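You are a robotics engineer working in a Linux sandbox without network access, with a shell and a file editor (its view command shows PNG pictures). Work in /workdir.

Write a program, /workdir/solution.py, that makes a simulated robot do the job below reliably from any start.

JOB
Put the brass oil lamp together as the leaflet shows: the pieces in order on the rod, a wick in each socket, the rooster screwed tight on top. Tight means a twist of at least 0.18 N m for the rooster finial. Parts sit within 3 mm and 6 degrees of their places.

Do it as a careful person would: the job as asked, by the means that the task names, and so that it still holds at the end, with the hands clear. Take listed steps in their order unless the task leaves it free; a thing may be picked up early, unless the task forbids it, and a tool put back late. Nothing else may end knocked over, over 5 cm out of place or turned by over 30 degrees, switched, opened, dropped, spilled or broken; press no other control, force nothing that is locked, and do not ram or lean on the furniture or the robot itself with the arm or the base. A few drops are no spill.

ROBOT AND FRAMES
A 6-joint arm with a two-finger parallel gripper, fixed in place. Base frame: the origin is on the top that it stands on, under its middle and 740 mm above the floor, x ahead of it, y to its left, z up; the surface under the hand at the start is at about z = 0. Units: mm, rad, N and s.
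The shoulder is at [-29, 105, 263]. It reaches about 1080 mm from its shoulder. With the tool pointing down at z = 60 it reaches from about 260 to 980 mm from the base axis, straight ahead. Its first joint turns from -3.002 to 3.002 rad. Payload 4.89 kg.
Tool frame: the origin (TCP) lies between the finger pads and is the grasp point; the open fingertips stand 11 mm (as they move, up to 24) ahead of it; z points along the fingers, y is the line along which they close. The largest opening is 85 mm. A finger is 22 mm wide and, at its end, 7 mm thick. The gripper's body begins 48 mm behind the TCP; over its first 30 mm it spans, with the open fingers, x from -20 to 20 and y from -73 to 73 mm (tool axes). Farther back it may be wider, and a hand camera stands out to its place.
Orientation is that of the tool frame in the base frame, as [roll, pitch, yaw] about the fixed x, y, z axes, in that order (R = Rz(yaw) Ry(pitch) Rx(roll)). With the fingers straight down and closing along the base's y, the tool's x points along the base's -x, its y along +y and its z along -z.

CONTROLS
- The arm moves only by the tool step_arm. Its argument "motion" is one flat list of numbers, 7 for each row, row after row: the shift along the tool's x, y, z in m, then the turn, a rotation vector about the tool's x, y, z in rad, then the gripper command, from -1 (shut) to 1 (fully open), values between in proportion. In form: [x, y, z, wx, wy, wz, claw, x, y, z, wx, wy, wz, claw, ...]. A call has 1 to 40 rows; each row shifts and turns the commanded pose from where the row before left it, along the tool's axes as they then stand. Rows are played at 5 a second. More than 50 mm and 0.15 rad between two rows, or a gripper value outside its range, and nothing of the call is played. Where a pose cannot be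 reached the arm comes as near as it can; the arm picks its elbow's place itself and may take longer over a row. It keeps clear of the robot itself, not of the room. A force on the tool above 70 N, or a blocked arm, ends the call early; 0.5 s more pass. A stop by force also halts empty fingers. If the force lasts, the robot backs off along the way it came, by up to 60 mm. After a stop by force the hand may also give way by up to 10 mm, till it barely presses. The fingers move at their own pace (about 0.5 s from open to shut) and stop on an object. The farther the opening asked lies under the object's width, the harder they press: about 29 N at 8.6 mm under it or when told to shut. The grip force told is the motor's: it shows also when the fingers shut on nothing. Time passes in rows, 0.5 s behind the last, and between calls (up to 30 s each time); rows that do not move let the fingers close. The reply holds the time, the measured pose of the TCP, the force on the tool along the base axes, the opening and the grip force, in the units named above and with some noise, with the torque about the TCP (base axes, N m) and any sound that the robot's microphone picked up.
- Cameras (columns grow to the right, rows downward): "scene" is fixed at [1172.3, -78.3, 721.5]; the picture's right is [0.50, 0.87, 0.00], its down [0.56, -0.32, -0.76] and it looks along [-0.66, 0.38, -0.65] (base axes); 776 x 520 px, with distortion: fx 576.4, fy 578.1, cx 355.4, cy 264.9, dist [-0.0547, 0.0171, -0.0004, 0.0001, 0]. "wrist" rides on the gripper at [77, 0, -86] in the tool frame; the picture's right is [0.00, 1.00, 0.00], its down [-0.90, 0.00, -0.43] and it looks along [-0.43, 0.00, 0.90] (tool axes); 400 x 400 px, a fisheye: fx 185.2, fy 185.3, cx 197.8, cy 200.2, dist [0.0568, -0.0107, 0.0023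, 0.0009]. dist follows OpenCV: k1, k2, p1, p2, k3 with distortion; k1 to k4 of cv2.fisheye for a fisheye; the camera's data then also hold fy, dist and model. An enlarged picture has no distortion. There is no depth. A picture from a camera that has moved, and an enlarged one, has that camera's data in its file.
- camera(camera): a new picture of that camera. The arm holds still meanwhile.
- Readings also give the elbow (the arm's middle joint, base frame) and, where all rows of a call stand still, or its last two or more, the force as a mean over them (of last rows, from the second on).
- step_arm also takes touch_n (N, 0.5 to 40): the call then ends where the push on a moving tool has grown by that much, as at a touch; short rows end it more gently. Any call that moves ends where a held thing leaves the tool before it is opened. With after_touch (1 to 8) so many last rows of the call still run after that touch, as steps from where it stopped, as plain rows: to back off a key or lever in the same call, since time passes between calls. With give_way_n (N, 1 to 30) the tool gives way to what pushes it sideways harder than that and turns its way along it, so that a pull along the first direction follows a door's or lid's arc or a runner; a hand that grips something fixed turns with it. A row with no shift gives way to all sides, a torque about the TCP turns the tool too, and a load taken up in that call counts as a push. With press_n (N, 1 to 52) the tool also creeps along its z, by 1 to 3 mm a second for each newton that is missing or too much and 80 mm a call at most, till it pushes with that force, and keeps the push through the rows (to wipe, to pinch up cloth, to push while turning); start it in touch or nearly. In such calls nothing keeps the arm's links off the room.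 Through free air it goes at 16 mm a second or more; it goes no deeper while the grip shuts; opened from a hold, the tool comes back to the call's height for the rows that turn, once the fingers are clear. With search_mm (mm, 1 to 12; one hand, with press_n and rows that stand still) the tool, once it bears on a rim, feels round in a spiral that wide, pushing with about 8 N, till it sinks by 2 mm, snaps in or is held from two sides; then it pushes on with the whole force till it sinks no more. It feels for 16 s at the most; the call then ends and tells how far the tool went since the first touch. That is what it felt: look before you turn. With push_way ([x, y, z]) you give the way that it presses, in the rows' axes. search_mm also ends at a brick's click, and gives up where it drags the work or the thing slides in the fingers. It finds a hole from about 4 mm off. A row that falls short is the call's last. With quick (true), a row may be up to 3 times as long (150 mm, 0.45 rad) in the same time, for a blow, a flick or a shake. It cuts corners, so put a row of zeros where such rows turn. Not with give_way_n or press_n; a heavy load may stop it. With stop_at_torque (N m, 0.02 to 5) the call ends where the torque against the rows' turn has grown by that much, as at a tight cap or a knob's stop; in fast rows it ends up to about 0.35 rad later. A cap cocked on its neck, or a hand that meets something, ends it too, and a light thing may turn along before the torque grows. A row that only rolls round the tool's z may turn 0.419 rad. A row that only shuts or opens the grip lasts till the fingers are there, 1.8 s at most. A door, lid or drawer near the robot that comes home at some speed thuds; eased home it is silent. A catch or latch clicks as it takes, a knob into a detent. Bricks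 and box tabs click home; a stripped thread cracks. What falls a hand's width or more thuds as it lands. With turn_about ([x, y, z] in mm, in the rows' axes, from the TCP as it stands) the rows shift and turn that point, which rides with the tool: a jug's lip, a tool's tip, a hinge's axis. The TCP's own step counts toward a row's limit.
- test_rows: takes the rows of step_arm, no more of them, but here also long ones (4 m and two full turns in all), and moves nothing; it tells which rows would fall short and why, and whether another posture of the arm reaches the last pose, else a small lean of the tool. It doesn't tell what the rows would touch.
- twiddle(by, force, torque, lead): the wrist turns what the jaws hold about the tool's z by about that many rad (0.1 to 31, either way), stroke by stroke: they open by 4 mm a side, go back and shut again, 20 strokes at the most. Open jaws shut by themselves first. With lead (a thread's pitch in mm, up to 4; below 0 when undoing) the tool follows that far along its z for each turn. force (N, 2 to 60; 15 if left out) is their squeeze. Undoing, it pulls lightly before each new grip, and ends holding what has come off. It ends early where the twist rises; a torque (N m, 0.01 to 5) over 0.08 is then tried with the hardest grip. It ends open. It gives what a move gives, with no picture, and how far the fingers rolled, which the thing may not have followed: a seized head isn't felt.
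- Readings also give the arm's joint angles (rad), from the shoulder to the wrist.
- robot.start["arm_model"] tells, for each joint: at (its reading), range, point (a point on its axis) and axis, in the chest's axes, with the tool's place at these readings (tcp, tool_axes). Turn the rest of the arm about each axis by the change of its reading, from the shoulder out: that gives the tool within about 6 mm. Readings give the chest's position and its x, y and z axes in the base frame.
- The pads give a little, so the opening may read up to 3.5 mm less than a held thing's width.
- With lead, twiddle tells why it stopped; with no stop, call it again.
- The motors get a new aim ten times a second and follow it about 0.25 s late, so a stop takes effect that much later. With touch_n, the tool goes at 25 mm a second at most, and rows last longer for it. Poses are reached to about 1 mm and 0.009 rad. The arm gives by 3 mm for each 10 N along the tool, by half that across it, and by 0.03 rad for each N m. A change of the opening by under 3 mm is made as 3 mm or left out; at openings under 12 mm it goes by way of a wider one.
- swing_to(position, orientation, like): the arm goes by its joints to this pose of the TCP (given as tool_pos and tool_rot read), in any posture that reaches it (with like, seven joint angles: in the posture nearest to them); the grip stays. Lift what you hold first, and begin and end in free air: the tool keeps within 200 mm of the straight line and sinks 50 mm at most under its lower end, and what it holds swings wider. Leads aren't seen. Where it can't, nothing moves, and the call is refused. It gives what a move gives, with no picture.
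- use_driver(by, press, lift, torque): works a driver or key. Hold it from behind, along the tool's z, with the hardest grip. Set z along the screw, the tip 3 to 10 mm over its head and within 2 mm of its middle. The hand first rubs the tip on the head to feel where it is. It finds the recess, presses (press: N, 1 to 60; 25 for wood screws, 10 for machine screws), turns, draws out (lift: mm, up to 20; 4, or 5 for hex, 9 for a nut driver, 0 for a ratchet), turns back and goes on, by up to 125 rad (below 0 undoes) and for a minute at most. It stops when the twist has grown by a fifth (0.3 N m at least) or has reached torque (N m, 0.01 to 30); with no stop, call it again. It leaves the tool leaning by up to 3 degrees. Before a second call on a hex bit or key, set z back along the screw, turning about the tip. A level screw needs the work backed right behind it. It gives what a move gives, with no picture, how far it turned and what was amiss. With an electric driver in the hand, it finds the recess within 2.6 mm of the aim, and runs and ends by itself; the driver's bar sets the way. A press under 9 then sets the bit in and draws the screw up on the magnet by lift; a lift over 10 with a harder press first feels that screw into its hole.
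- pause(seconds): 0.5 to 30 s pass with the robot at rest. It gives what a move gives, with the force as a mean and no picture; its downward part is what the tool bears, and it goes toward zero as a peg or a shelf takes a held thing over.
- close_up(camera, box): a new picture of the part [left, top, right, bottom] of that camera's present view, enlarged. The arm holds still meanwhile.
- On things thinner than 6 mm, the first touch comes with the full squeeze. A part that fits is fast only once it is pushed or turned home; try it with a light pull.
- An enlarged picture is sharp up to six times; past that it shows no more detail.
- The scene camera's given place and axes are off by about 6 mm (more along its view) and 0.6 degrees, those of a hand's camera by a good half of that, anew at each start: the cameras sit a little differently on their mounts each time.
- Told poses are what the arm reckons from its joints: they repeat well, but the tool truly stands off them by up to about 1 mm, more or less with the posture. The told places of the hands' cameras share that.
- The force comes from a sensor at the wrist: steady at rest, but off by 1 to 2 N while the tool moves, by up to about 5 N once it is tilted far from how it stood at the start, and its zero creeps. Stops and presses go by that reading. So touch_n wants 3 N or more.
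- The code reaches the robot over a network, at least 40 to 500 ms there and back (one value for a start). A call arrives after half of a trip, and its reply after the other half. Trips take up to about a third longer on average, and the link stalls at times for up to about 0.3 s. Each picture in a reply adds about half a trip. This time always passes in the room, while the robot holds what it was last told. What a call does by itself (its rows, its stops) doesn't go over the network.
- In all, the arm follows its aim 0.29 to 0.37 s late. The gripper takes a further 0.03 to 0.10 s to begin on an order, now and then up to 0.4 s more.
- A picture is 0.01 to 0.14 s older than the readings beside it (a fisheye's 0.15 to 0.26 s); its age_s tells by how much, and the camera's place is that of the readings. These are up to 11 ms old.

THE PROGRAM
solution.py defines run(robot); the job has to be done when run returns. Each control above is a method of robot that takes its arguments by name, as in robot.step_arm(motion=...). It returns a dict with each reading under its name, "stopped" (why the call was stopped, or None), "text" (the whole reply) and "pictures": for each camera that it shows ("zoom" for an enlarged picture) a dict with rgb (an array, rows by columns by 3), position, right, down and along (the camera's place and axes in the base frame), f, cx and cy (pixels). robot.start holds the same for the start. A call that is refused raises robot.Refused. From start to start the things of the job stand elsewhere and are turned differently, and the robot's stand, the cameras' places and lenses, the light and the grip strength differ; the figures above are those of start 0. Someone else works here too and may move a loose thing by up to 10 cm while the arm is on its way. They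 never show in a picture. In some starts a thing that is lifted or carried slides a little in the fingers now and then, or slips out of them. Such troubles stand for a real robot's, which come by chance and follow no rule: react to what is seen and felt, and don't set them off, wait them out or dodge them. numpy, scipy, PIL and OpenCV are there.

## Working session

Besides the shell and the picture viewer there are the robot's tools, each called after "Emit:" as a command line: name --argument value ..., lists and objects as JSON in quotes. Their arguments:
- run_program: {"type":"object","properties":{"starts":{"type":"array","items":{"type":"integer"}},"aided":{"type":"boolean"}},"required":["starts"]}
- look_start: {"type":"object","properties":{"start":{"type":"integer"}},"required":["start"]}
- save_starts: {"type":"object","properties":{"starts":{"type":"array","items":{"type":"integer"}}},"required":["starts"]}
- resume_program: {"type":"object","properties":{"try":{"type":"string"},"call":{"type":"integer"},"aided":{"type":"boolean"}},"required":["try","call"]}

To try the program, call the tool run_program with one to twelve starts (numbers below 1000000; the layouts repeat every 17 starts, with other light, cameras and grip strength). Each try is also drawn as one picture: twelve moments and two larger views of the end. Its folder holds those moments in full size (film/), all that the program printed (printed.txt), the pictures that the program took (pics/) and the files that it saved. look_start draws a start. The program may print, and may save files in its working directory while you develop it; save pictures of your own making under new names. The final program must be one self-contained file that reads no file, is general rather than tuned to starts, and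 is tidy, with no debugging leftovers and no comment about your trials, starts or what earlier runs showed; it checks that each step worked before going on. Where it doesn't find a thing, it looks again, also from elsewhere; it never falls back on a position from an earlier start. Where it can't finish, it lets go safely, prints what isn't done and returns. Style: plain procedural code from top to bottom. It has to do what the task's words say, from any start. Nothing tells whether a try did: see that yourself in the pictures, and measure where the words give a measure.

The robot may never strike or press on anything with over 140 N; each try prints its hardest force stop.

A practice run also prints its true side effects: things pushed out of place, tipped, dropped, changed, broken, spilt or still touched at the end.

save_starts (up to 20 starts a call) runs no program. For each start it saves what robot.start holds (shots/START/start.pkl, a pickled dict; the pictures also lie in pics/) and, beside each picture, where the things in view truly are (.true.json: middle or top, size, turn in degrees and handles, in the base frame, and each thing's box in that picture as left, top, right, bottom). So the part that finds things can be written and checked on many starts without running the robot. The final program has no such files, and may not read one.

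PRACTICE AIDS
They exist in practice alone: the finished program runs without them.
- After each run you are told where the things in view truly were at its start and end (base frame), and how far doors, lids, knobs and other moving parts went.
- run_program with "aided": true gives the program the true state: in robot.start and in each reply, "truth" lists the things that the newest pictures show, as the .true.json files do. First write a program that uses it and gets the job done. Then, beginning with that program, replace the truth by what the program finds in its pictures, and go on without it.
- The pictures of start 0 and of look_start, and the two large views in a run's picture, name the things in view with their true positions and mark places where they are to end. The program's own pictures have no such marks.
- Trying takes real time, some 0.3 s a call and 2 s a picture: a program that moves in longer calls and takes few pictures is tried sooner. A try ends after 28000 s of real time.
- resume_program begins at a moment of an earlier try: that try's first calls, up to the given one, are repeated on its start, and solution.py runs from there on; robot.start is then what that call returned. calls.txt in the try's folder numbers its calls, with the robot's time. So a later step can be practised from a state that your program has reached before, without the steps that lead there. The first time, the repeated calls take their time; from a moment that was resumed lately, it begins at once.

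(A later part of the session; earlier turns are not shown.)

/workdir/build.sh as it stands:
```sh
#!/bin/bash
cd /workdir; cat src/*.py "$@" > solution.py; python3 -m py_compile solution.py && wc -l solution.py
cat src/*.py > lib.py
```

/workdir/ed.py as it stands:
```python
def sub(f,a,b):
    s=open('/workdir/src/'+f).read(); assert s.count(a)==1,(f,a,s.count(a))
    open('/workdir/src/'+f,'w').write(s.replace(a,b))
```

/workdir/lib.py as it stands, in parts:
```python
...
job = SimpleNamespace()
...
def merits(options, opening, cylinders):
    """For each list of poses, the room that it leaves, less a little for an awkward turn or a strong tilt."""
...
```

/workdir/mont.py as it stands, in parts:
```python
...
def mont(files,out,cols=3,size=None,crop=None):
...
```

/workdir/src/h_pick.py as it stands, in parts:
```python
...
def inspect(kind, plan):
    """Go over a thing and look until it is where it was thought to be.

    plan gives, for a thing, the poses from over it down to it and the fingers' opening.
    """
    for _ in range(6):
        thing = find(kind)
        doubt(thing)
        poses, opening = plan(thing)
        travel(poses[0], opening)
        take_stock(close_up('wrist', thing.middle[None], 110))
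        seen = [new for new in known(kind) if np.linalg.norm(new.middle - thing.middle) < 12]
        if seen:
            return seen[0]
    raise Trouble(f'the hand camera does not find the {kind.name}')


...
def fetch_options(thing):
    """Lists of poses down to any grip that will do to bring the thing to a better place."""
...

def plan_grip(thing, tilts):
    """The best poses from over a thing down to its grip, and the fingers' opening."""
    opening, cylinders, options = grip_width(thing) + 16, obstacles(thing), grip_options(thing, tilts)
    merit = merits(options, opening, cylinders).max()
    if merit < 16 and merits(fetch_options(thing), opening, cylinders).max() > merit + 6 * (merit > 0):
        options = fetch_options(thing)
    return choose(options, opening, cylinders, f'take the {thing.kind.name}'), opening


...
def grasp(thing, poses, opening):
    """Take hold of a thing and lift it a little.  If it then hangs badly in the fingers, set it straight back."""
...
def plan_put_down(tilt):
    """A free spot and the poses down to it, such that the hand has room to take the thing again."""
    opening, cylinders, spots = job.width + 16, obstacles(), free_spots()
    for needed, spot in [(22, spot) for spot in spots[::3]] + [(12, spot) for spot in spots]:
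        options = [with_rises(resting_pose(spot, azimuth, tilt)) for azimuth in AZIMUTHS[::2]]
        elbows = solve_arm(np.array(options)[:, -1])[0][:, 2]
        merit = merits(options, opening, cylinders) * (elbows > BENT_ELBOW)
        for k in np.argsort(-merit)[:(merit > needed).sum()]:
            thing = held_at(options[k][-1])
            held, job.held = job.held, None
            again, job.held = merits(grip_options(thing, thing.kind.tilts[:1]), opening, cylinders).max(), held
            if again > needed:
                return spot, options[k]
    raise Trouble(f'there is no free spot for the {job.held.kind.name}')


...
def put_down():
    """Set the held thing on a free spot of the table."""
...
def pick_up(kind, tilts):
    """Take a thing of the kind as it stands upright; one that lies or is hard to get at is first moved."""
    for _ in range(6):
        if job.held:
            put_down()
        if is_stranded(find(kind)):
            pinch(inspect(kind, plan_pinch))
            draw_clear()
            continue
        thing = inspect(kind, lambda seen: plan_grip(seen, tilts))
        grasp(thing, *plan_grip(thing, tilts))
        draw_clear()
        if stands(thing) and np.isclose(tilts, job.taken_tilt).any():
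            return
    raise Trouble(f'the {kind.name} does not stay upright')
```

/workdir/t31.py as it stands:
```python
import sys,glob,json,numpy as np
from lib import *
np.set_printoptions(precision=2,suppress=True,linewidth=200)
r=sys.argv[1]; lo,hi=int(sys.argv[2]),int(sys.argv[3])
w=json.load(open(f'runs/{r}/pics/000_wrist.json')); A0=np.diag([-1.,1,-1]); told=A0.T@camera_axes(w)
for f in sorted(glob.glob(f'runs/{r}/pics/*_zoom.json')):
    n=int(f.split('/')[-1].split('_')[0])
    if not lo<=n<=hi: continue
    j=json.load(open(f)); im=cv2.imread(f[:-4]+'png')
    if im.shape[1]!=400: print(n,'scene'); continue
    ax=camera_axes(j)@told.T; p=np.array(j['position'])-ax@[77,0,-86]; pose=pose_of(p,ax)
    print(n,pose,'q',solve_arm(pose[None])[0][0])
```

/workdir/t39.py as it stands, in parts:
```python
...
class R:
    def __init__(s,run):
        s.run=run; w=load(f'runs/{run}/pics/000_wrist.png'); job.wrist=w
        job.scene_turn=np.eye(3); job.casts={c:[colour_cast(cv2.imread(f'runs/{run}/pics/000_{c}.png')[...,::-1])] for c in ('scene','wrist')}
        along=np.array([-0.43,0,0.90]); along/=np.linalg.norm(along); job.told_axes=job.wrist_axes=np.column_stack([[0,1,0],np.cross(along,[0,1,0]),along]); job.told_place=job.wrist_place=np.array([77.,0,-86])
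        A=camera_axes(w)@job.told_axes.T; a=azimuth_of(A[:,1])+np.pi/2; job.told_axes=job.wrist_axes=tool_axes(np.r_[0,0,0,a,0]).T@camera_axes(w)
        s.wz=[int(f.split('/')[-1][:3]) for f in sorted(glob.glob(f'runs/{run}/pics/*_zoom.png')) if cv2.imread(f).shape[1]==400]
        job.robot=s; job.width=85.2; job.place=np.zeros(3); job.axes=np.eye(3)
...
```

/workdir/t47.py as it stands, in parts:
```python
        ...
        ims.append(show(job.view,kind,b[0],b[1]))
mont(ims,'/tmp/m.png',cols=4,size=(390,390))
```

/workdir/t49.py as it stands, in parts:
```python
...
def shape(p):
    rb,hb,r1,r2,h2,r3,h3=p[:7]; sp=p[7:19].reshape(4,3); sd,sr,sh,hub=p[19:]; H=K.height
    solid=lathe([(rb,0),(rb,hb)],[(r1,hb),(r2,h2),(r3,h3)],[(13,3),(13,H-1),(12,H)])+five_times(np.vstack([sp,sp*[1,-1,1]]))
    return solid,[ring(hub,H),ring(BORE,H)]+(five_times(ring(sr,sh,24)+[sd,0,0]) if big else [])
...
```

View /tmp/ends.png

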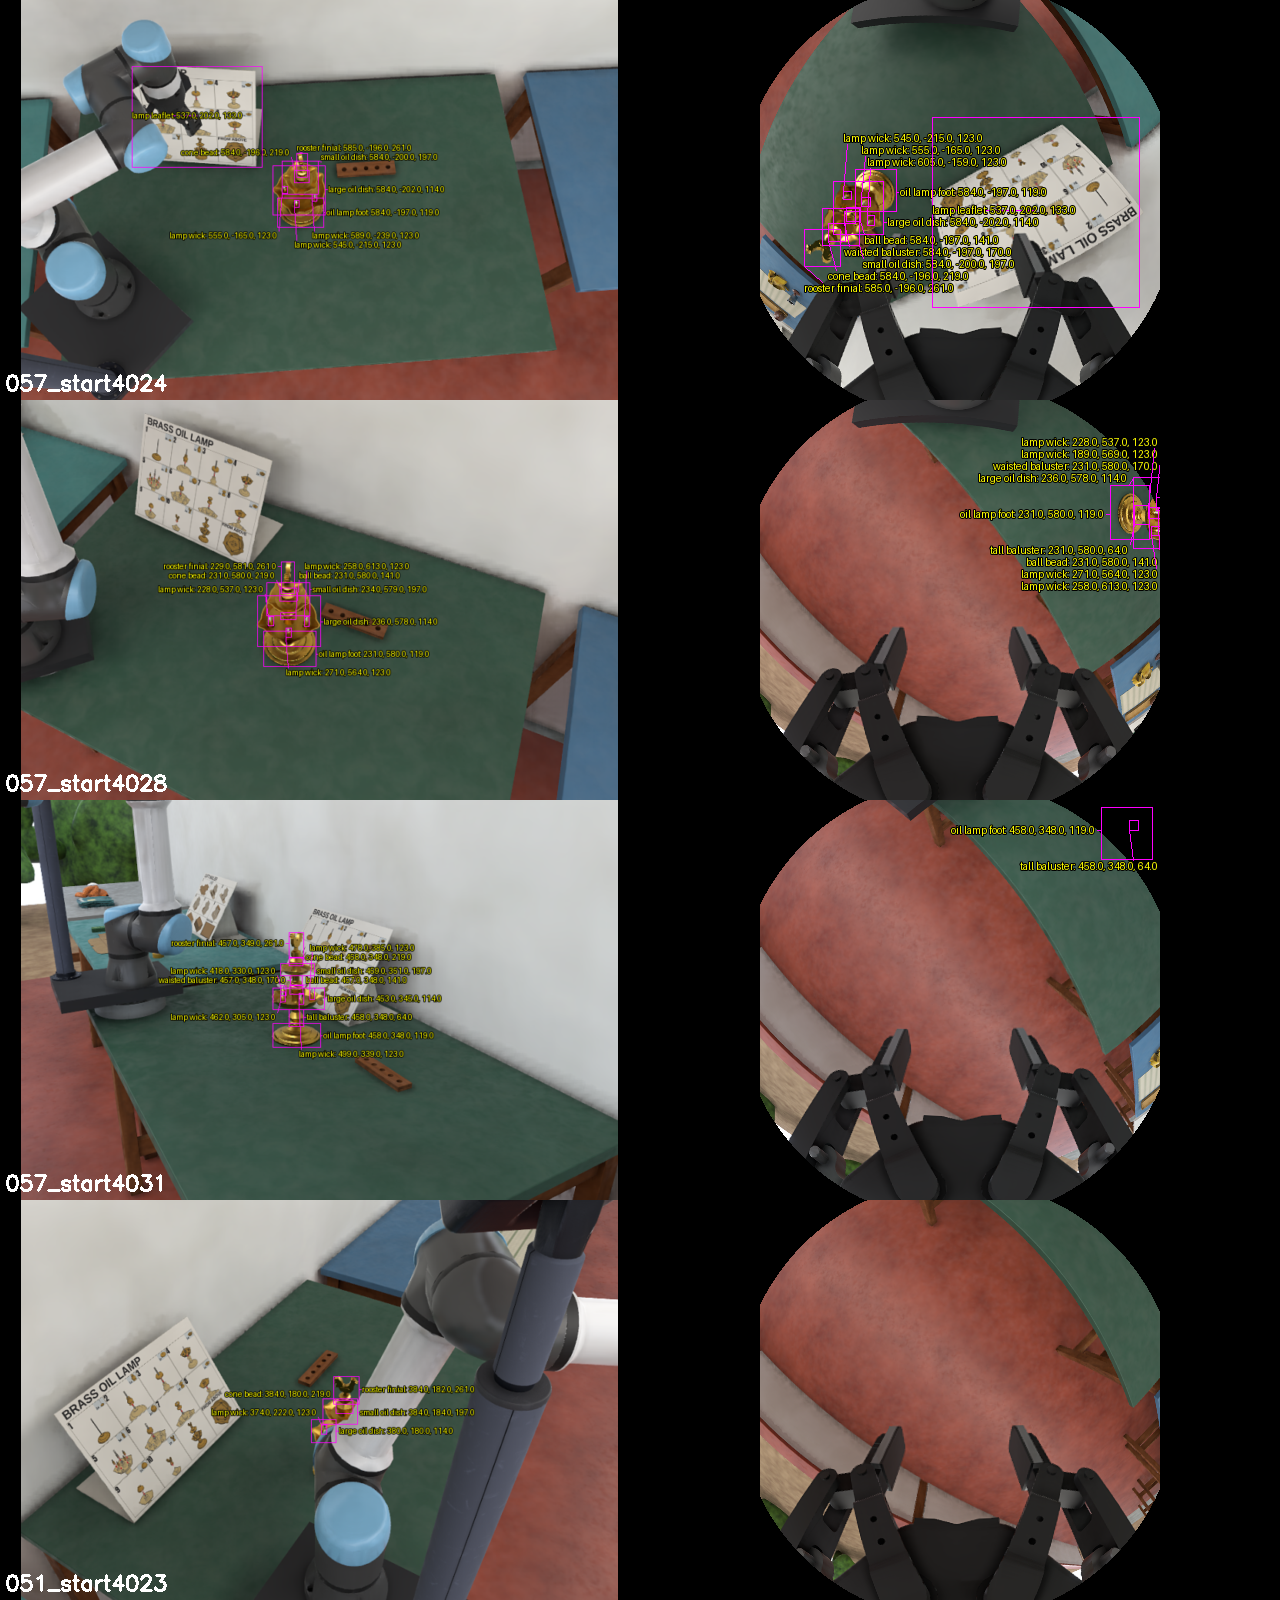

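```bash
cd /workdir && python3 - <<'E'
from ed import sub
sub('h_pick.py','''def plan_grip(thing, tilts):
    """The best poses from over a thing down to its grip, and the fingers' opening."""
''','''def plan_grip(thing, tilts, enough):
    """The best poses from over a thing down to its grip, and the fingers' opening.

    If their merit is not enough and another grip has more room, that one is taken, to move the thing first.
    """
''')
sub('h_pick.py',"if merit < 16 and merits(fetch_options(thing)","if merit < enough and merits(fetch_options(thing)")
sub('h_pick.py','''    for needed, spot in [(22, spot) for spot in spots[::3]] + [(12, spot) for spot in spots]:
''','''    for needed, spot in [(needed, spot) for needed, step in ((22, 3), (17, 1), (12, 1)) for spot in spots[::step]]:
''')
sub('h_pick.py','''    for _ in range(6):
        if job.held:
            put_down()''','''    for enough in (16, 10, 10, 10, 10, 10):
        if job.held:
            put_down()''')
sub('h_pick.py','''plan_grip(seen, tilts))
        grasp(thing, *plan_grip(thing, tilts))''','''plan_grip(seen, tilts, enough))
        grasp(thing, *plan_grip(thing, tilts, enough))''')
E
./build.sh; grep -n "plan_grip" exp/*.py t*.py | cut -c1-150 | head; python3 t31.py 057_start4029 100 150 | cut -c1-60; python3 - <<'E'
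import cv2,glob
from mont import mont
r='runs/057_start4029/pics/'
fs=[f for f in sorted(glob.glob(r+'*_zoom.png')) if 100<=int(f[len(r):len(r)+3])<=145][:12]
ims=[]
for f in fs:
    im=cv2.imread(f)
    if im.shape[1]==400: im=im[::-1,::-1].copy()
    im=cv2.resize(im,(300,300)); cv2.putText(im,f[len(r):len(r)+3],(5,20),0,0.7,(255,255,255),2); ims.append(im)
mont(ims,'/tmp/m.png',cols=6,size=(260,260))
E
```

```text
1925 solution.py
t22.py:24:                    else: plan_grip(t,kind.tilts); r='grip'
t7.py:34:            poses,op=plan_grip(t,tilts); w=find_way(here(),poses[0],op)
105 [469.06 291.07 149.02   3.84   0.66] q [ 0.2   0.35  2.5
108 [239.55 401.79 152.    -1.22   0.66] q [ 0.45  0.11  2.5
119 scene
120 scene
121 scene
122 scene
123 scene
124 scene
125 scene
126 scene
127 scene
130 [216.12 358.25 152.07  -0.87   0.66] q [ 0.38  0.01  2.5
138 [217.94 360.85  31.33  -0.87   0.66] q [ 0.39  0.5   2.5
141 [217.43 360.53  53.42  -0.87   0.66] q [ 0.39  0.4   2.5
144 [489.92 308.25 312.03   3.82   0.66] q [ 0.24 -0.08  2.3
146 [509.78 283.28 287.7    3.82   0.66] q [ 0.16 -0.03  2.3
148 [470.17 333.39 288.01   3.82   0.66] q [ 0.32 -0.03  2.3
149 [470.17 333.39 288.01   3.82   0.66] q [ 0.32 -0.03  2.3
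```

View /tmp/m.png

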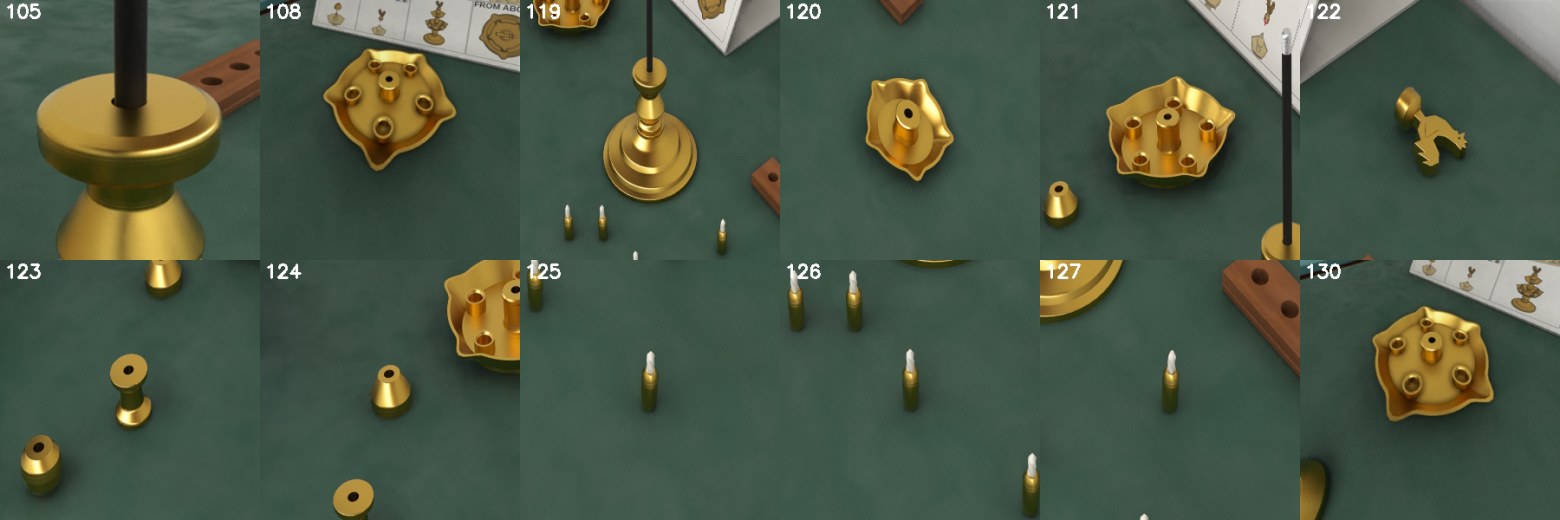

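```bash
cd /workdir && ./build.sh && wc -l solution.py && awk 'length>120' solution.py | wc -l && diff v/sol_057.py solution.py; python -c "import ast;ast.parse(open('solution.py').read())"; ls v | tail -5; ls runs | tail -5
```

```text
1925 solution.py
1925 solution.py
0
1181,1182c1181,1185
< def plan_grip(thing, tilts):
<     """The best poses from over a thing down to its grip, and the fingers' opening."""
---
> def plan_grip(thing, tilts, enough):
>     """The best poses from over a thing down to its grip, and the fingers' opening.
> 
>     If their merit is not enough and another grip has more room, that one is taken, to move the thing first.
>     """
1185c1188
<     if merit < 16 and merits(fetch_options(thing), opening, cylinders).max() > merit + 6 * (merit > 0):
---
>     if merit < enough and merits(fetch_options(thing), opening, cylinders).max() > merit + 6 * (merit > 0):
1277c1280
<     for needed, spot in [(22, spot) for spot in spots[::3]] + [(12, spot) for spot in spots]:
---
>     for needed, spot in [(needed, spot) for needed, step in ((22, 3), (17, 1), (12, 1)) for spot in spots[::step]]:
1359c1362
<     for _ in range(6):
---
>     for enough in (16, 10, 10, 10, 10, 10):
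1366,1367c1369,1370
<         thing = inspect(kind, lambda seen: plan_grip(seen, tilts))
<         grasp(thing, *plan_grip(thing, tilts))
---
>         thing = inspect(kind, lambda seen: plan_grip(seen, tilts, enough))
>         grasp(thing, *plan_grip(thing, tilts, enough))
sol_035.py
sol_046.py
sol_051.py
sol_057.py
t7.txt
057_start4031
057_start4032
057_start4033
057_start4034
057_start4035
```

```bash
cd /workdir && cp solution.py v/sol_058.py && rm -rf src_058 && cp -r src src_058 && sed -n 1,520p solution.py
```

```text
"""Assemble the brass oil lamp: pieces on the rod, wicks in the sockets, rooster screwed on top.

Lengths are in mm and angles in rad.  A pose of the hand is [x, y, z, azimuth, tilt]: the fingers
close along a level line, the hand camera lies toward the azimuth, and a positive tilt leans the
hand that way.  A shape is a list of convex point sets in the frame of its thing.
"""
from types import SimpleNamespace

import cv2
import numpy as np
from scipy.spatial.transform import Rotation

UP = np.array([0.0, 0.0, 1.0])
FIFTH = 2 * np.pi / 5

# The arm and its stand.
BASE_AXIS = np.array([60.0, 0.0])
SHOULDER_HEIGHT, UPPER_ARM, FOREARM, SIDE_OFFSET, WRIST_LINK, HAND_LENGTH = 263, 425, 392, 134, 100, 242
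JOINT_LOW = np.array([-2.9, -1.25, 0.16, -1.0, 0.35, -2.98])
JOINT_HIGH = np.array([2.1, 1.85, 2.78, 4.2, 2.79, 2.98])
STAND = [(x, y, 55, 105) for x in (-95, 10, 115) for y in (-185, -115, -45, 25, 95)]
STAND += [(60, 0, 80, 330), (-85, -175, 45, 1500)]
FULL_OPENING = 85.0
SHUT = 0.0
TOUCH = 5.0                                  # N of push that end a careful move
HOVER = 12.0                                 # gap between a held piece and the rod's tip while looking
RISES = (120, 70, 35, 16, 0)                 # heights over a grip by which the hand comes down
BACK_OFF = 45.0                              # way that the opened fingers draw back along their length
LEAN, LOW_TILT = 0.73, -1.01                 # tilts of the hand that takes a lying thing and that stands it up
BENT_ELBOW = 0.8                             # bend that leaves the arm some reach to spare
FETCH_TILTS = 0.04 * np.arange(-19, 19)
FOOT_SHIFT = 40.0                            # how far the foot is slid aside where it is in the way
FORK, WIDE = 15.0, 72.0                      # openings that turn the rooster loosely, and that turn round it
TIGHT, FIRM = 0.3, 0.23                      # N m of twist that are aimed at, and that do if it rises no more
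AZIMUTHS = np.arange(36) * 2 * np.pi / 36
DISH_YAWS = np.arange(6) * FIFTH / 6

# The map of the wall and the leaflet: half its width, and its cells.
MAP_SPAN, MAP_CELL = 1400, 10
LEAFLET_HEIGHT, LEAFLET_LEAN = 270.0, 0.43
TABLE_HUES = np.array([-0.28, -0.145])       # of the green table in white light

job = SimpleNamespace()


class Trouble(Exception):
    """A step did not work; the text says what was seen or felt."""


class Dropped(Trouble):
    """What the fingers held has left them."""


MISHAPS = (Trouble, ValueError, IndexError, cv2.error)       # the last three: a picture that shows nothing to work on


# ---------------------------------------------------------------- geometry

def wrap(angle, period=2 * np.pi):
    return (angle + period / 2) % period - period / 2


def heading(azimuth):
    return np.stack([np.cos(azimuth), np.sin(azimuth), 0.0 * azimuth], -1)


def azimuth_of(vector):
    return np.arctan2(vector[..., 1], vector[..., 0])


def turned(rotation_vector):
    return Rotation.from_rotvec(rotation_vector).as_matrix()


def tool_axes(pose):
    """The tool's axes, as columns, for one pose or many."""
    level, tilt = heading(pose[..., 3]), pose[..., 4:5]
    x = level * np.cos(tilt) - UP * np.sin(tilt)
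    z = -level * np.sin(tilt) - UP * np.cos(tilt)
    return np.stack([x, np.cross(z, x), z], -1)


def shifted(pose, shift):
    return np.r_[pose[:3] + shift, pose[3:]]


def fingertip_reach(opening):
    """How far the fingertips stand ahead of the TCP."""
    return np.sqrt(57.0 ** 2 - (opening / 2 - 6.4) ** 2) - 33.0


def pad_corner(opening, side=1):
    """The middle between the pads' front corners on the camera's side (1) or the other (-1)."""
    return np.array([10.5 * side, 0.0, fingertip_reach(opening) - 0.5])


def pose_with(tool_point, place, azimuth, tilt):
    """The pose that brings a point of the tool frame to a place."""
    pose = np.r_[place, azimuth, tilt]
    return shifted(pose, -tool_axes(pose) @ tool_point)


def solve_arm(poses):
    """Joint angles for the poses, and each link's ends, radius and number of covering balls."""
    axes = tool_axes(poses)
    x, z = axes[:, :, 0], axes[:, :, 2]
    wrist = poses[:, :3] - HAND_LENGTH * z
    out = wrist[:, :2] - BASE_AXIS
    q1 = azimuth_of(out) - np.arcsin(np.minimum(SIDE_OFFSET / np.linalg.norm(out, axis=1), 1))
    ahead = heading(q1)
    side = np.cross(UP, ahead)
    link = np.cross(z, side)
    link /= np.linalg.norm(link, axis=1)[:, None]
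    base = np.r_[BASE_AXIS, SHOULDER_HEIGHT]
    knuckle = wrist - WRIST_LINK * link
    far, high = ((knuckle - base) * ahead).sum(1), knuckle[:, 2] - SHOULDER_HEIGHT
    bend = (far ** 2 + high ** 2 - UPPER_ARM ** 2 - FOREARM ** 2) / (2 * UPPER_ARM * FOREARM)
    q3 = np.arccos(np.clip(bend, -1, 1))
    q2 = np.arctan2(far, high) - np.arctan2(FOREARM * np.sin(q3), UPPER_ARM + FOREARM * np.cos(q3))
    q4 = q2 + q3 + np.arctan2(link[:, 2], (link * ahead).sum(1))
    q5 = np.arccos((z * side).sum(1))
    q6 = np.arctan2(-(x * np.cross(z, link)).sum(1), -(x * link).sum(1))
    elbow = base + UPPER_ARM * (ahead * np.sin(q2)[:, None] + UP * np.cos(q2)[:, None])
    links = [(wrist - 20 * z, wrist + 95 * z, 46, 4), (knuckle - 20 * link, wrist, 44, 5),
             (knuckle - 150 * side, knuckle, 44, 6), (elbow + 8 * side, knuckle - (SIDE_OFFSET - 8) * side, 68, 11),
             ((base + elbow) / 2 + SIDE_OFFSET * side, elbow + SIDE_OFFSET * side, 80, 5)]
    return np.stack([q1, q2, q3, q4, q5, q6], 1), links


def hand_balls(opening):
    """Balls [x, y, z, radius] in the tool frame that cover the hand; the first 16 are the fingers."""
    half, tip = opening / 2, fingertip_reach(opening)
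    balls = [(x, s * (half + 7), tip - back, 7.5) for s in (-1, 1) for x in (-5, 5) for back in (6, 16, 27, 38)]
    for share in np.linspace(0, 1, 4):
        y = (half + 17) * (1 - share) + (44 + half / 3) * share
        balls += [(0, s * y, (tip - 48) * (1 - share) - 78 * share, 19) for s in (-1, 1)]
    balls += [(0, y, -70, 25) for y in (-20, 20)] + [(0, 0, -118, 45)]
    balls += [(-40, y, z, 18) for y in (-8, 8) for z in (-96, -112)] + [(81, 0, -97, 21), (54, 0, -115, 14)]
    return np.array(balls, float)


def robot_balls(poses, opening, load):
    """Middles and radii of balls that cover hand, load, wrist and (the last 16) the arm, and the joint angles."""
    joints, links = solve_arm(poses)
    hand = np.vstack([hand_balls(opening), load])
    middles = [poses[:, None, :3] + np.einsum('nij,mj->nmi', tool_axes(poses), hand[:, :3])]
    radii = [hand[:, 3]]
    for first, last, radius, count in links:
        share = np.linspace(0, 1, count)[None, :, None]
        middles.append(first[:, None] * (1 - share) + last[:, None] * share)
        radii.append(np.full(count, radius))
    return np.hstack(middles), np.concatenate(radii), joints


# ---------------------------------------------------------------- the lamp's parts

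def ring(radius, height, count=48):
    return radius * heading(np.arange(count) * 2 * np.pi / count) + height * UP


def lathe(*profiles):
    """One convex part for each list of (radius, height)."""
    return [np.vstack([ring(*point) for point in profile]) for profile in profiles]


def five_times(points):
    return [points @ turned(k * FIFTH * UP).T for k in range(5)]


def make_kind(name, solid, lines=(), period=0.0, grip=None, tilts=(0.66, 0.75), leans=(), lying_grip=None):
    """A kind of thing: its shape, the lines on its top, and the turn after which it looks the same (0 if round).

    grip is the width that the fingers take when it stands, and the height of the pads' low corners.
    tilts are those of the hand then; a strong tilt lets the rod pass beside the hand.
    leans are the angles of its axis from the upright at which it can lie.
    lying_grip is the width that they take then, and the corners' place along its axis and under it.
    """
    points = np.vstack(solid)
    rests = [turned([-lean, 0, 0]) @ turned(flip * UP) for lean in (0, *leans)
             for flip in ([0, np.pi] if lean and period else [0])]
    return SimpleNamespace(name=name, solid=solid, lines=list(lines), period=period, rests=rests, grip=grip,
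                           tilts=tilts, lying_grip=lying_grip, points=points, height=points[:, 2].max(), seat=0.0)


def bead(name, profiles, **handling):
    top = profiles[-1][-1]
    return make_kind(name, lathe(*profiles), [ring(*top), ring(BORE, top[1])], **handling)


def dish(name, base, bowl, spout, height, sockets=()):
    spout = np.array(spout, float)
    solid = lathe([(base, 0), (base, 2.7)], bowl, [(13, 3), (13, height - 1), (12, height)])
    solid += five_times(np.vstack([spout, spout * [1, -1, 1]]))
    return make_kind(name, solid, [ring(12.1, height), ring(BORE, height), *sockets], FIFTH,
                     grip=(26, 6.7), leans=(0.2, 0.45))


def rooster_solid():
    """A round nut under flat plates: leg, body, neck, head, beak and tail."""
    plates = [[(-4, 16), (-4, 25), (2.5, 25), (3.6, 16)],
              [(-4, 24.7), (-13.2, 28.7), (-18, 37.9), (-1.2, 42.4),
               (5.9, 43.5), (14.5, 37.4), (10.6, 29.3), (2.5, 25)],
              [(-18, 37.9), (-18.1, 51.5), (-7.7, 47.8), (-1.2, 42.4)],
              [(-18.1, 51.5), (-20.7, 62.8), (-15.7, 65.9), (-11.1, 63.6), (-7.7, 47.8)],
              [(-18.1, 52.5), (-25.5, 55.8), (-20, 58.6)],
              [(5.9, 43.5), (9.2, 54.5), (16.2, 60.2), (23.8, 58.7), (27.4, 51.6), (21.2, 34.7), (14.5, 37.4)]]
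    body = [np.array([(x, y, z) for x, z in plate for y in (-4.9, 4.9)]) for plate in plates]
    return lathe([(12.1, 0), (13, 1.7), (13, 12.4), (7.3, 16.8)]) + body


def pad_lines(opening):
    """The edges of the finger pads that the hand camera sees, in the tool frame."""
    half, tip, lines = opening / 2, fingertip_reach(opening), []
    for side in (-1, 1):
        face = [(12.05, side * (half + y), tip - z) for y, z in ((1.57, 4.3), (6.6, 4.3), (6.6, 38.4), (1.57, 38.4))]
        edge = [(x, side * half, tip - z) for x, z in ((9.76, 1.06), (-9.76, 1.06), (-9.76, 35))]
        lines += [np.array(face), np.array(edge[:2]), np.array(edge[1:])]
    return lines


BORE, ROD_RADIUS, ROD_TOP = 4.5, 4.0, 239.0
SOCKET, SOCKET_TOP = np.array([43.0, 0.0, 3.0]), 13.0
FOOT = make_kind('lamp', lathe([(66, 0), (66, 5), (58.2, 12), (43.6, 19.4)], [(41, 21), (25.6, 27.2)],
                               [(25.6, 27.2), (16, 35)], [(19.2, 36.6), (19.2, 40)]), grip=(8, 45))
TALL_BALUSTER = bead('tall baluster', [[(17, 0), (17, 3.6), (13, 7.2)], [(13, 8.7), (21, 19.7), (11.6, 36)],
                                       [(11.6, 36), (11.5, 48)]],
                     grip=(23, 37.2), leans=(1.37, 1.9), lying_grip=(42, 23, 12))
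COLLAR = bead('flat collar', [[(19.35, 0), (22.75, 2.2), (22.75, 10.8), (19.1, 13)]],
              grip=(46, 2.4), leans=(1.57,), lying_grip=(46, 17, 14))
BALL = bead('ball bead', [[(11.2, 0), (16.1, 6), (17.1, 13), (16.1, 20), (11, 26)]],
            grip=(34, 3.7), leans=(1.57,), lying_grip=(34, 19, 13))
WAISTED_BALUSTER = bead('waisted baluster', [[(16, 0), (16, 3.7), (9.6, 8.5)], [(9.6, 8.5), (9.6, 23)],
                                             [(9.6, 23), (16, 28.3), (16, 32)]],
                        grip=(32, 2.4), leans=(1.57,), lying_grip=(32, 31, 10))
CONE = bead('cone bead', [[(18, 0), (18.1, 7.9), (9.5, 20)]],
            grip=(36, 2.4), tilts=(0.0, 0.15), leans=(2.19, 1.57, 3.14), lying_grip=(36, 14, 13))
LARGE_DISH = dish('large dish', 53.5, [(50.4, 2.7), (64.3, 16.9), (62.7, 17.3)],
                  [(75.2, 0.8, 16.3), (74.1, 4.4, 16.5), (62.9, 15.1, 17), (51.4, 4.8, 0.9)], 27,
                  five_times(ring(7.7, SOCKET_TOP, 24) + SOCKET * [1, 1, 0]))
SMALL_DISH = dish('small dish', 30.3, [(30, 2.7), (41.2, 12), (39.7, 12.4)],
                  [(47.9, 0.6, 12), (46.9, 3.1, 12), (40.3, 9.7, 12), (30.8, 3.1, 1.6)], 23)
WICK = make_kind('wick', lathe([(4.9, 0), (6, 1.4), (6, 21.1), (3.5, 24.1)]), [ring(3.5, 24.1)],
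                 grip=(12, 12.6), tilts=(0.35, 0.5, 0.66), leans=(1.57,), lying_grip=(12, 18, 4))
WICK_TIP = np.vstack([ring(1.0, WICK.height + rise, 6) for rise in (2.5, 4.5, 6.5, 8.5)])
ROOSTER = make_kind('rooster', rooster_solid(), period=2 * np.pi,
                    grip=(10, 24), tilts=(0.0,), leans=(1.73,), lying_grip=(26, 19.5, 7.7))
PIECES = [TALL_BALUSTER, COLLAR, LARGE_DISH, BALL, WAISTED_BALUSTER, SMALL_DISH, CONE]
KINDS = [*PIECES, WICK, ROOSTER]
for under, upon in zip([FOOT, *PIECES], [*PIECES, ROOSTER]):
    upon.seat = under.seat + under.height


def placed(parts, place, axes):
    return [place + part @ axes.T for part in parts]


def lamp_with(pieces):
    """The kind of the lamp with these pieces on its rod; the wicks count with the large dish."""
    solid = [part + piece.seat * UP for piece in [FOOT, *pieces] for part in piece.solid]
    if LARGE_DISH not in pieces:
        return make_kind('lamp', solid)
    return make_kind('lamp', solid + five_times(WICK.points + SOCKET + LARGE_DISH.seat * UP), period=FIFTH)


def make_thing(kind, place, axes, worth=1.0):
    """A thing where it was seen, how surely, and upright cylinders [x, y, radius, top] that cover it."""
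    parts = placed(kind.solid, place, axes)
    cylinders = [(*place[:2], ROD_RADIUS + 1, ROD_TOP + 1)] if kind.name == 'lamp' else []
    for part in parts:
        middle, radius = cv2.minEnclosingCircle(part[:, :2].astype(np.float32))
        cylinders.append((*middle, radius, part[:, 2].max() + (11 if kind is WICK else 0)))
    return SimpleNamespace(kind=kind, place=place, axes=axes, parts=parts, cylinders=cylinders,
                           middle=np.vstack(parts).mean(0), worth=worth)


# ---------------------------------------------------------------- cameras

def camera_axes(pic):
    return np.column_stack([pic['right'], pic['down'], pic['along']])


def project(pic, points):
    """Pixels of points of the base frame."""
    local = (points - pic['position']) @ camera_axes(pic)
    flat = local[..., :2] / np.maximum(local[..., 2:], 1.0)
    if 'dist' in pic:
        k, r = pic['dist'], np.linalg.norm(flat, axis=-1, keepdims=True) + 1e-9
        if pic['model'] == 'fisheye':
            t = np.arctan(r)
            flat = flat * t * (1 + k[0] * t ** 2 + k[1] * t ** 4 + k[2] * t ** 6 + k[3] * t ** 8) / r
        else:
            r = np.minimum(r, 1.2)
            flat = flat * (1 + k[0] * r ** 2 + k[1] * r ** 4)
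    return flat * [pic['f'], pic.get('fy', pic['f'])] + [pic['cx'], pic['cy']]


def on_plane(pic, pixels, height):
    """Where the rays through pixels of a scene picture or a close-up meet a level plane."""
    flat = (pixels - np.array([pic['cx'], pic['cy']])) / [pic['f'], pic.get('fy', pic['f'])]
    if 'dist' in pic:
        square = (flat ** 2).sum(-1, keepdims=True)
        flat = flat / (1 + pic['dist'][0] * square + pic['dist'][1] * square ** 2)
    ray = flat[..., :1] * pic['right'] + flat[..., 1:] * pic['down'] + pic['along']
    return pic['position'] + ray * (height - pic['position'][2]) / np.minimum(ray[..., 2:], -0.02)


def pixels_per_mm(pic, point):
    return pic['f'] / max((point - pic['position']) @ pic['along'], 40)


def in_picture(pic, pixels, border=0):
    size = np.array(pic['rgb'].shape[1::-1])
    return ((pixels >= border) & (pixels <= size - 1 - border)).all(-1)


def hues(rgb):
    """Red and blue against green, on a log scale: these do not change with the brightness."""
    level = np.log(np.maximum(rgb, 0) + 8)
    return level[..., 0] - level[..., 1], level[..., 2] - level[..., 1]


def disc(radius):
    return cv2.getStructuringElement(cv2.MORPH_ELLIPSE, (2 * int(radius) + 1,) * 2)


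def colour_cast(rgb):
    """A camera's cast in red and blue, from a picture whose commonest darkish colour near green is the table's."""
    soft = cv2.blur(rgb.astype(np.float32), (7, 7))
    casts = np.column_stack(hues(soft[np.abs(soft.sum(2) - 245) < 135])) - TABLE_HUES
    counts = np.histogram2d(*casts.T, 51, [[-0.51, 0.51]] * 2, weights=np.exp(-(casts ** 2).sum(1) / 0.08))[0]
    return np.array(np.unravel_index(cv2.GaussianBlur(counts, (0, 0), 1.5).argmax(), counts.shape)) / 50 - 0.5


def balanced(rgb, camera):
    """The picture without the colour cast that the table has shown in this camera so far."""
    cast = np.median(job.casts[camera], 0)
    red, blue = (hue - shift for hue, shift in zip(hues(cv2.blur(rgb, (7, 7))), cast))
    green = (red < -0.13) & (blue < -0.03) & (blue > -0.35) & (red - blue > -0.33)
    if green.mean() > 0.03:
        job.casts[camera].append(cast + [np.median(red[green]), np.median(blue[green])] - TABLE_HUES)
    red_gain, blue_gain = np.exp(-np.median(job.casts[camera], 0))
    return rgb * np.float32([red_gain, 1, blue_gain])


def prepared(pic, camera):
    """The picture, with its camera's corrected data and with masks.

    These tell what is brass, bare work table, pale wall or leaflet, and the wood of the wick rack.
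    """
    rgb = balanced(pic['rgb'].astype(np.float32), camera)
    soft = cv2.GaussianBlur(rgb, (0, 0), 1.0)
    red, blue = hues(soft)
    brass = (blue < -0.38) & (blue + 1.2 * red < -0.05)
    lens = wrist_lens() if camera == 'wrist' else {key: job.scene_turn @ pic[key] for key in ('right', 'down', 'along')}
    return dict(pic, **lens, camera=camera, smooth=cv2.GaussianBlur(rgb, (0, 0), 0.6), brass=brass,
                bare=(red < -0.06) & (blue < (0.1 if camera == 'wrist' else -0.07)) & ~brass,
                pale=(abs(red - 0.03) < 0.11) & (abs(blue + 0.03) < 0.14) & (soft.sum(2) > 180),
                wood=(red > 0.3) & (blue < -0.2) & ~brass)


def wrist_lens():
    """The hand camera's data where the hand is now."""
    axes = job.axes @ job.wrist_axes
    return dict(position=job.place + job.axes @ job.wrist_place, right=axes[:, 0], down=axes[:, 1], along=axes[:, 2])


def close_up(camera, points, spare=0.0):
    """An enlarged picture that takes in the points, with some mm to spare around them."""
    lens = dict(job.wrist, **wrist_lens()) if camera == 'wrist' else job.scene
    size = np.array(lens['rgb'].shape[1::-1])
    pixels = project(lens, points)
    low, high = pixels.min(0), pixels.max(0)
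    rim = spare * lens['f'] / np.linalg.norm(points.mean(0) - lens['position'])
    half = size * np.clip((((high - low) / 2 + rim) / size).max(), 1 / 12, 0.25)
    middle = np.clip((low + high) / 2, half, size - half)
    box = [int(round(v)) for v in (*(middle - half), *(middle + half))]
    pic = job.robot.close_up(camera=camera, box=box)['pictures']['zoom']
    if camera == 'wrist':
        job.axes = Rotation.from_matrix(camera_axes(pic) @ job.told_axes.T).as_matrix()
        job.place = pic['position'] - job.axes @ job.told_place
    job.view = prepared(pic, camera)
    return job.view


# ---------------------------------------------------------------- fitting shapes to pictures

def silhouette(pic, parts):
    mask = np.zeros(pic['rgb'].shape[:2], np.uint8)
    for part in parts:
        pixels = np.clip(project(pic, part), -4000, 4000)
        cv2.fillConvexPoly(mask, cv2.convexHull(np.round(pixels * 16).astype(np.int32)), 1, shift=4)
    return mask


def sample(image, pixels):
    """The image's values at a table of pixels."""
    return cv2.remap(image, pixels.astype(np.float32), None, cv2.INTER_LINEAR, borderMode=cv2.BORDER_REPLICATE)


def share_of(colour, points):
    """The share of the points at which the last close-up shows a colour."""
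    return sample(job.view[colour].astype(np.uint8), project(job.view, points)[None]).mean()


def trace(pic, loop):
    """Evenly spaced points on a closed line, and its normals in the picture."""
    pixels = project(pic, loop)
    edges = np.roll(pixels, -1, 0) - pixels
    lengths = np.linalg.norm(edges, axis=1) + 1e-9
    ends = np.cumsum(lengths)
    spots = np.arange(ends[-1] % 3 / 2, ends[-1], max(3, ends[-1] / 400))
    k = np.searchsorted(ends, spots)
    rest = ((ends[k] - spots) / lengths[k])[:, None]
    return loop[k] * rest + np.roll(loop, -1, 0)[k] * (1 - rest), edges[k, ::-1] * [1, -1] / lengths[k, None]


def outline(pic, parts):
    """Points on the outline of the parts as the picture sees them, and its outward normals."""
    hulls = [part[cv2.convexHull(project(pic, part).astype(np.float32), returnPoints=False)[:, 0]] for part in parts]
    points, normals = (np.vstack(column) for column in zip(*(trace(pic, hull) for hull in hulls)))
    free = sample(silhouette(pic, parts), (project(pic, points) + 1.6 * normals)[None])[0] == 0
    return points[free], normals[free]


def find_edges(image, pixels, normals, reach, brass):
    """How far along each normal the best edge lies, and how clear it is, from 0 to 1."""
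    steps = np.arange(-reach - 2, reach + 2.1, 0.5)
    along = normals[:, ::-1] * [1, -1]
    lines = pixels[:, None] + steps[None, :, None] * normals[:, None]
    colours = sum(sample(image, lines + side * along[:, None]) for side in (-1, 0, 1)) / 3
    change = np.linalg.norm(colours[:, 5:-3] - colours[:, 3:-5], axis=2)
    contrast = change / (change + 0.06 * colours[:, 4:-4].sum(2) + 3)
    score = contrast * np.exp(-0.4 * (steps[4:-4] / reach) ** 2)
    if brass:
        warmth = np.minimum(np.subtract(*hues(colours)), 0.55)
        score *= 0.2 + 0.8 * np.clip((warmth[:, :-8] - warmth[:, 8:]) / 0.27, 0, 1)
    peak = (change[:, 1:-1] >= change[:, 2:]) & (change[:, 1:-1] >= change[:, :-2])
    score = score[:, 1:-1] * peak
    rows, best = np.arange(len(pixels)), score.argmax(1)
    before, at, after = (change[rows, best + k] for k in range(3))
    between = 0.25 * (before - after) / np.minimum(before - 2 * at + after, -1e-6)
    return steps[5:-5][best] + np.clip(between, -0.25, 0.25), np.clip(score[rows, best] / 0.3, 0, 1)


def visible_edges(pic, kind, place, axes):
    """The edges of a thing that the picture can show: points, normals, and whether brass ends there."""
    edges = [(*outline(pic, placed(kind.solid, place, axes)), True)] if kind.solid else []
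    eye = axes.T @ (pic['position'] - place)
    lines = [line for line in kind.lines if not kind.solid or eye[2] - line[0, 2] > 0.1 * np.linalg.norm(eye)]
    edges += [(*trace(pic, line), False) for line in placed(lines, place, axes)]
    inside = [in_picture(pic, project(pic, points), 3) for points, _, _ in edges]
    return [(points[k], normals[k], brass) for (points, normals, brass), k in zip(edges, inside) if k.any()]


def freedom_of(shifts=(), turns=()):
    return np.array([np.r_[shift, 0, 0, 0] for shift in shifts] + [np.r_[0, 0, 0, turn] for turn in turns])


def fit(pic, kind, place, axes, freedom, slack=3.0):
    """Move a shape onto the edges in a picture, which lie up to slack mm off at first.

    Each row of freedom is a shift and a turn in the base frame by which the thing may well be off.
    Gives the place, the axes, and the share of the shape's edges that then lie on a clear edge.
    """
    image = pic['smooth']
    start_place, start_axes, amounts, share = place, axes, np.zeros(len(freedom)), 0.0
    for reach in np.round(np.geomspace(max(slack * pixels_per_mm(pic, place), 3), 1.6, 6)):
        slopes, offsets, weights = [], [], []
        for points, normals, brass in visible_edges(pic, kind, place, axes):
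            pixels = project(pic, points)
            offset, weight = find_edges(image, pixels, normals, reach, brass)
            moves = freedom[:, None, :3] + np.cross(freedom[:, None, 3:], points - place)
            slopes.append(((project(pic, points + 0.01 * moves) - pixels) * normals).sum(2).T / 0.01)
            offsets.append(offset)
            weights.append(weight)
        if not slopes:
            return place, axes, 0.0
        slope, offset, weight = np.vstack(slopes), np.concatenate(offsets), np.concatenate(weights)
        step = np.zeros(len(freedom))
        for scale in (reach, reach / 2, reach / 4, reach / 4):
            trust = 0.3 * weight / (1 + ((offset - slope @ step) / max(scale, 1)) ** 2) ** 2
            normal = slope.T @ (slope * trust[:, None]) + np.eye(len(freedom))
            step = np.linalg.solve(normal, slope.T @ (trust * offset) - amounts)
        amounts += step
        change = amounts @ freedom
        place, axes = start_place + change[:3], turned(change[3:]) @ start_axes
        share = np.mean((np.abs(offset - slope @ step) < 1.0) * np.clip(2 * weight - 0.2, 0, 1))
    return place, axes, share


def match(pic, evidence, kind, place, axes, span):
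    """Slide a shape's silhouette by up to span over evidence that is 1 on brass and -1 off it.

    Gives how well it then agrees, in square mm and as a share of its size, and its place.
    """
    parts = placed(kind.solid, place, axes)
    points = np.vstack(parts)
    middle, pixels = points.mean(0), project(pic, points)
    scale = pixels_per_mm(pic, middle)
    rim, pad = int(3 * scale) + 1, int(span * scale) + 1
    corner = np.floor(pixels.min(0)) - rim
    size = np.minimum(np.ceil(pixels.max(0) - corner) + rim, 1200).astype(int)
    canvas = dict(pic, cx=pic['cx'] - corner[0], cy=pic['cy'] - corner[1], rgb=np.empty((size[1], size[0], 0)))
    inside = silhouette(canvas, parts).astype(np.float32)
    template = 1.6 * inside - 0.6 * cv2.dilate(inside, disc(rim))
    shift = np.array([[1, 0, pad - corner[0]], [0, 1, pad - corner[1]]])
    window = cv2.warpAffine(evidence, shift, tuple(size + 2 * pad), flags=cv2.INTER_NEAREST)
    _, best, _, spot = cv2.minMaxLoc(cv2.matchTemplate(window, template, cv2.TM_CCORR))
    moved = on_plane(pic, project(pic, middle) + spot - pad, middle[2]) - middle
    return best / scale ** 2, best / np.abs(template).sum(), place + moved


# ---------------------------------------------------------------- planning

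def obstacles(ignore=None):
    """Upright cylinders [x, y, radius, top] round all that stands in the hand's way."""
    return STAND + job.rack + [cylinder for thing in job.things if thing is not ignore for cylinder in thing.cylinders]


def load_balls():
```

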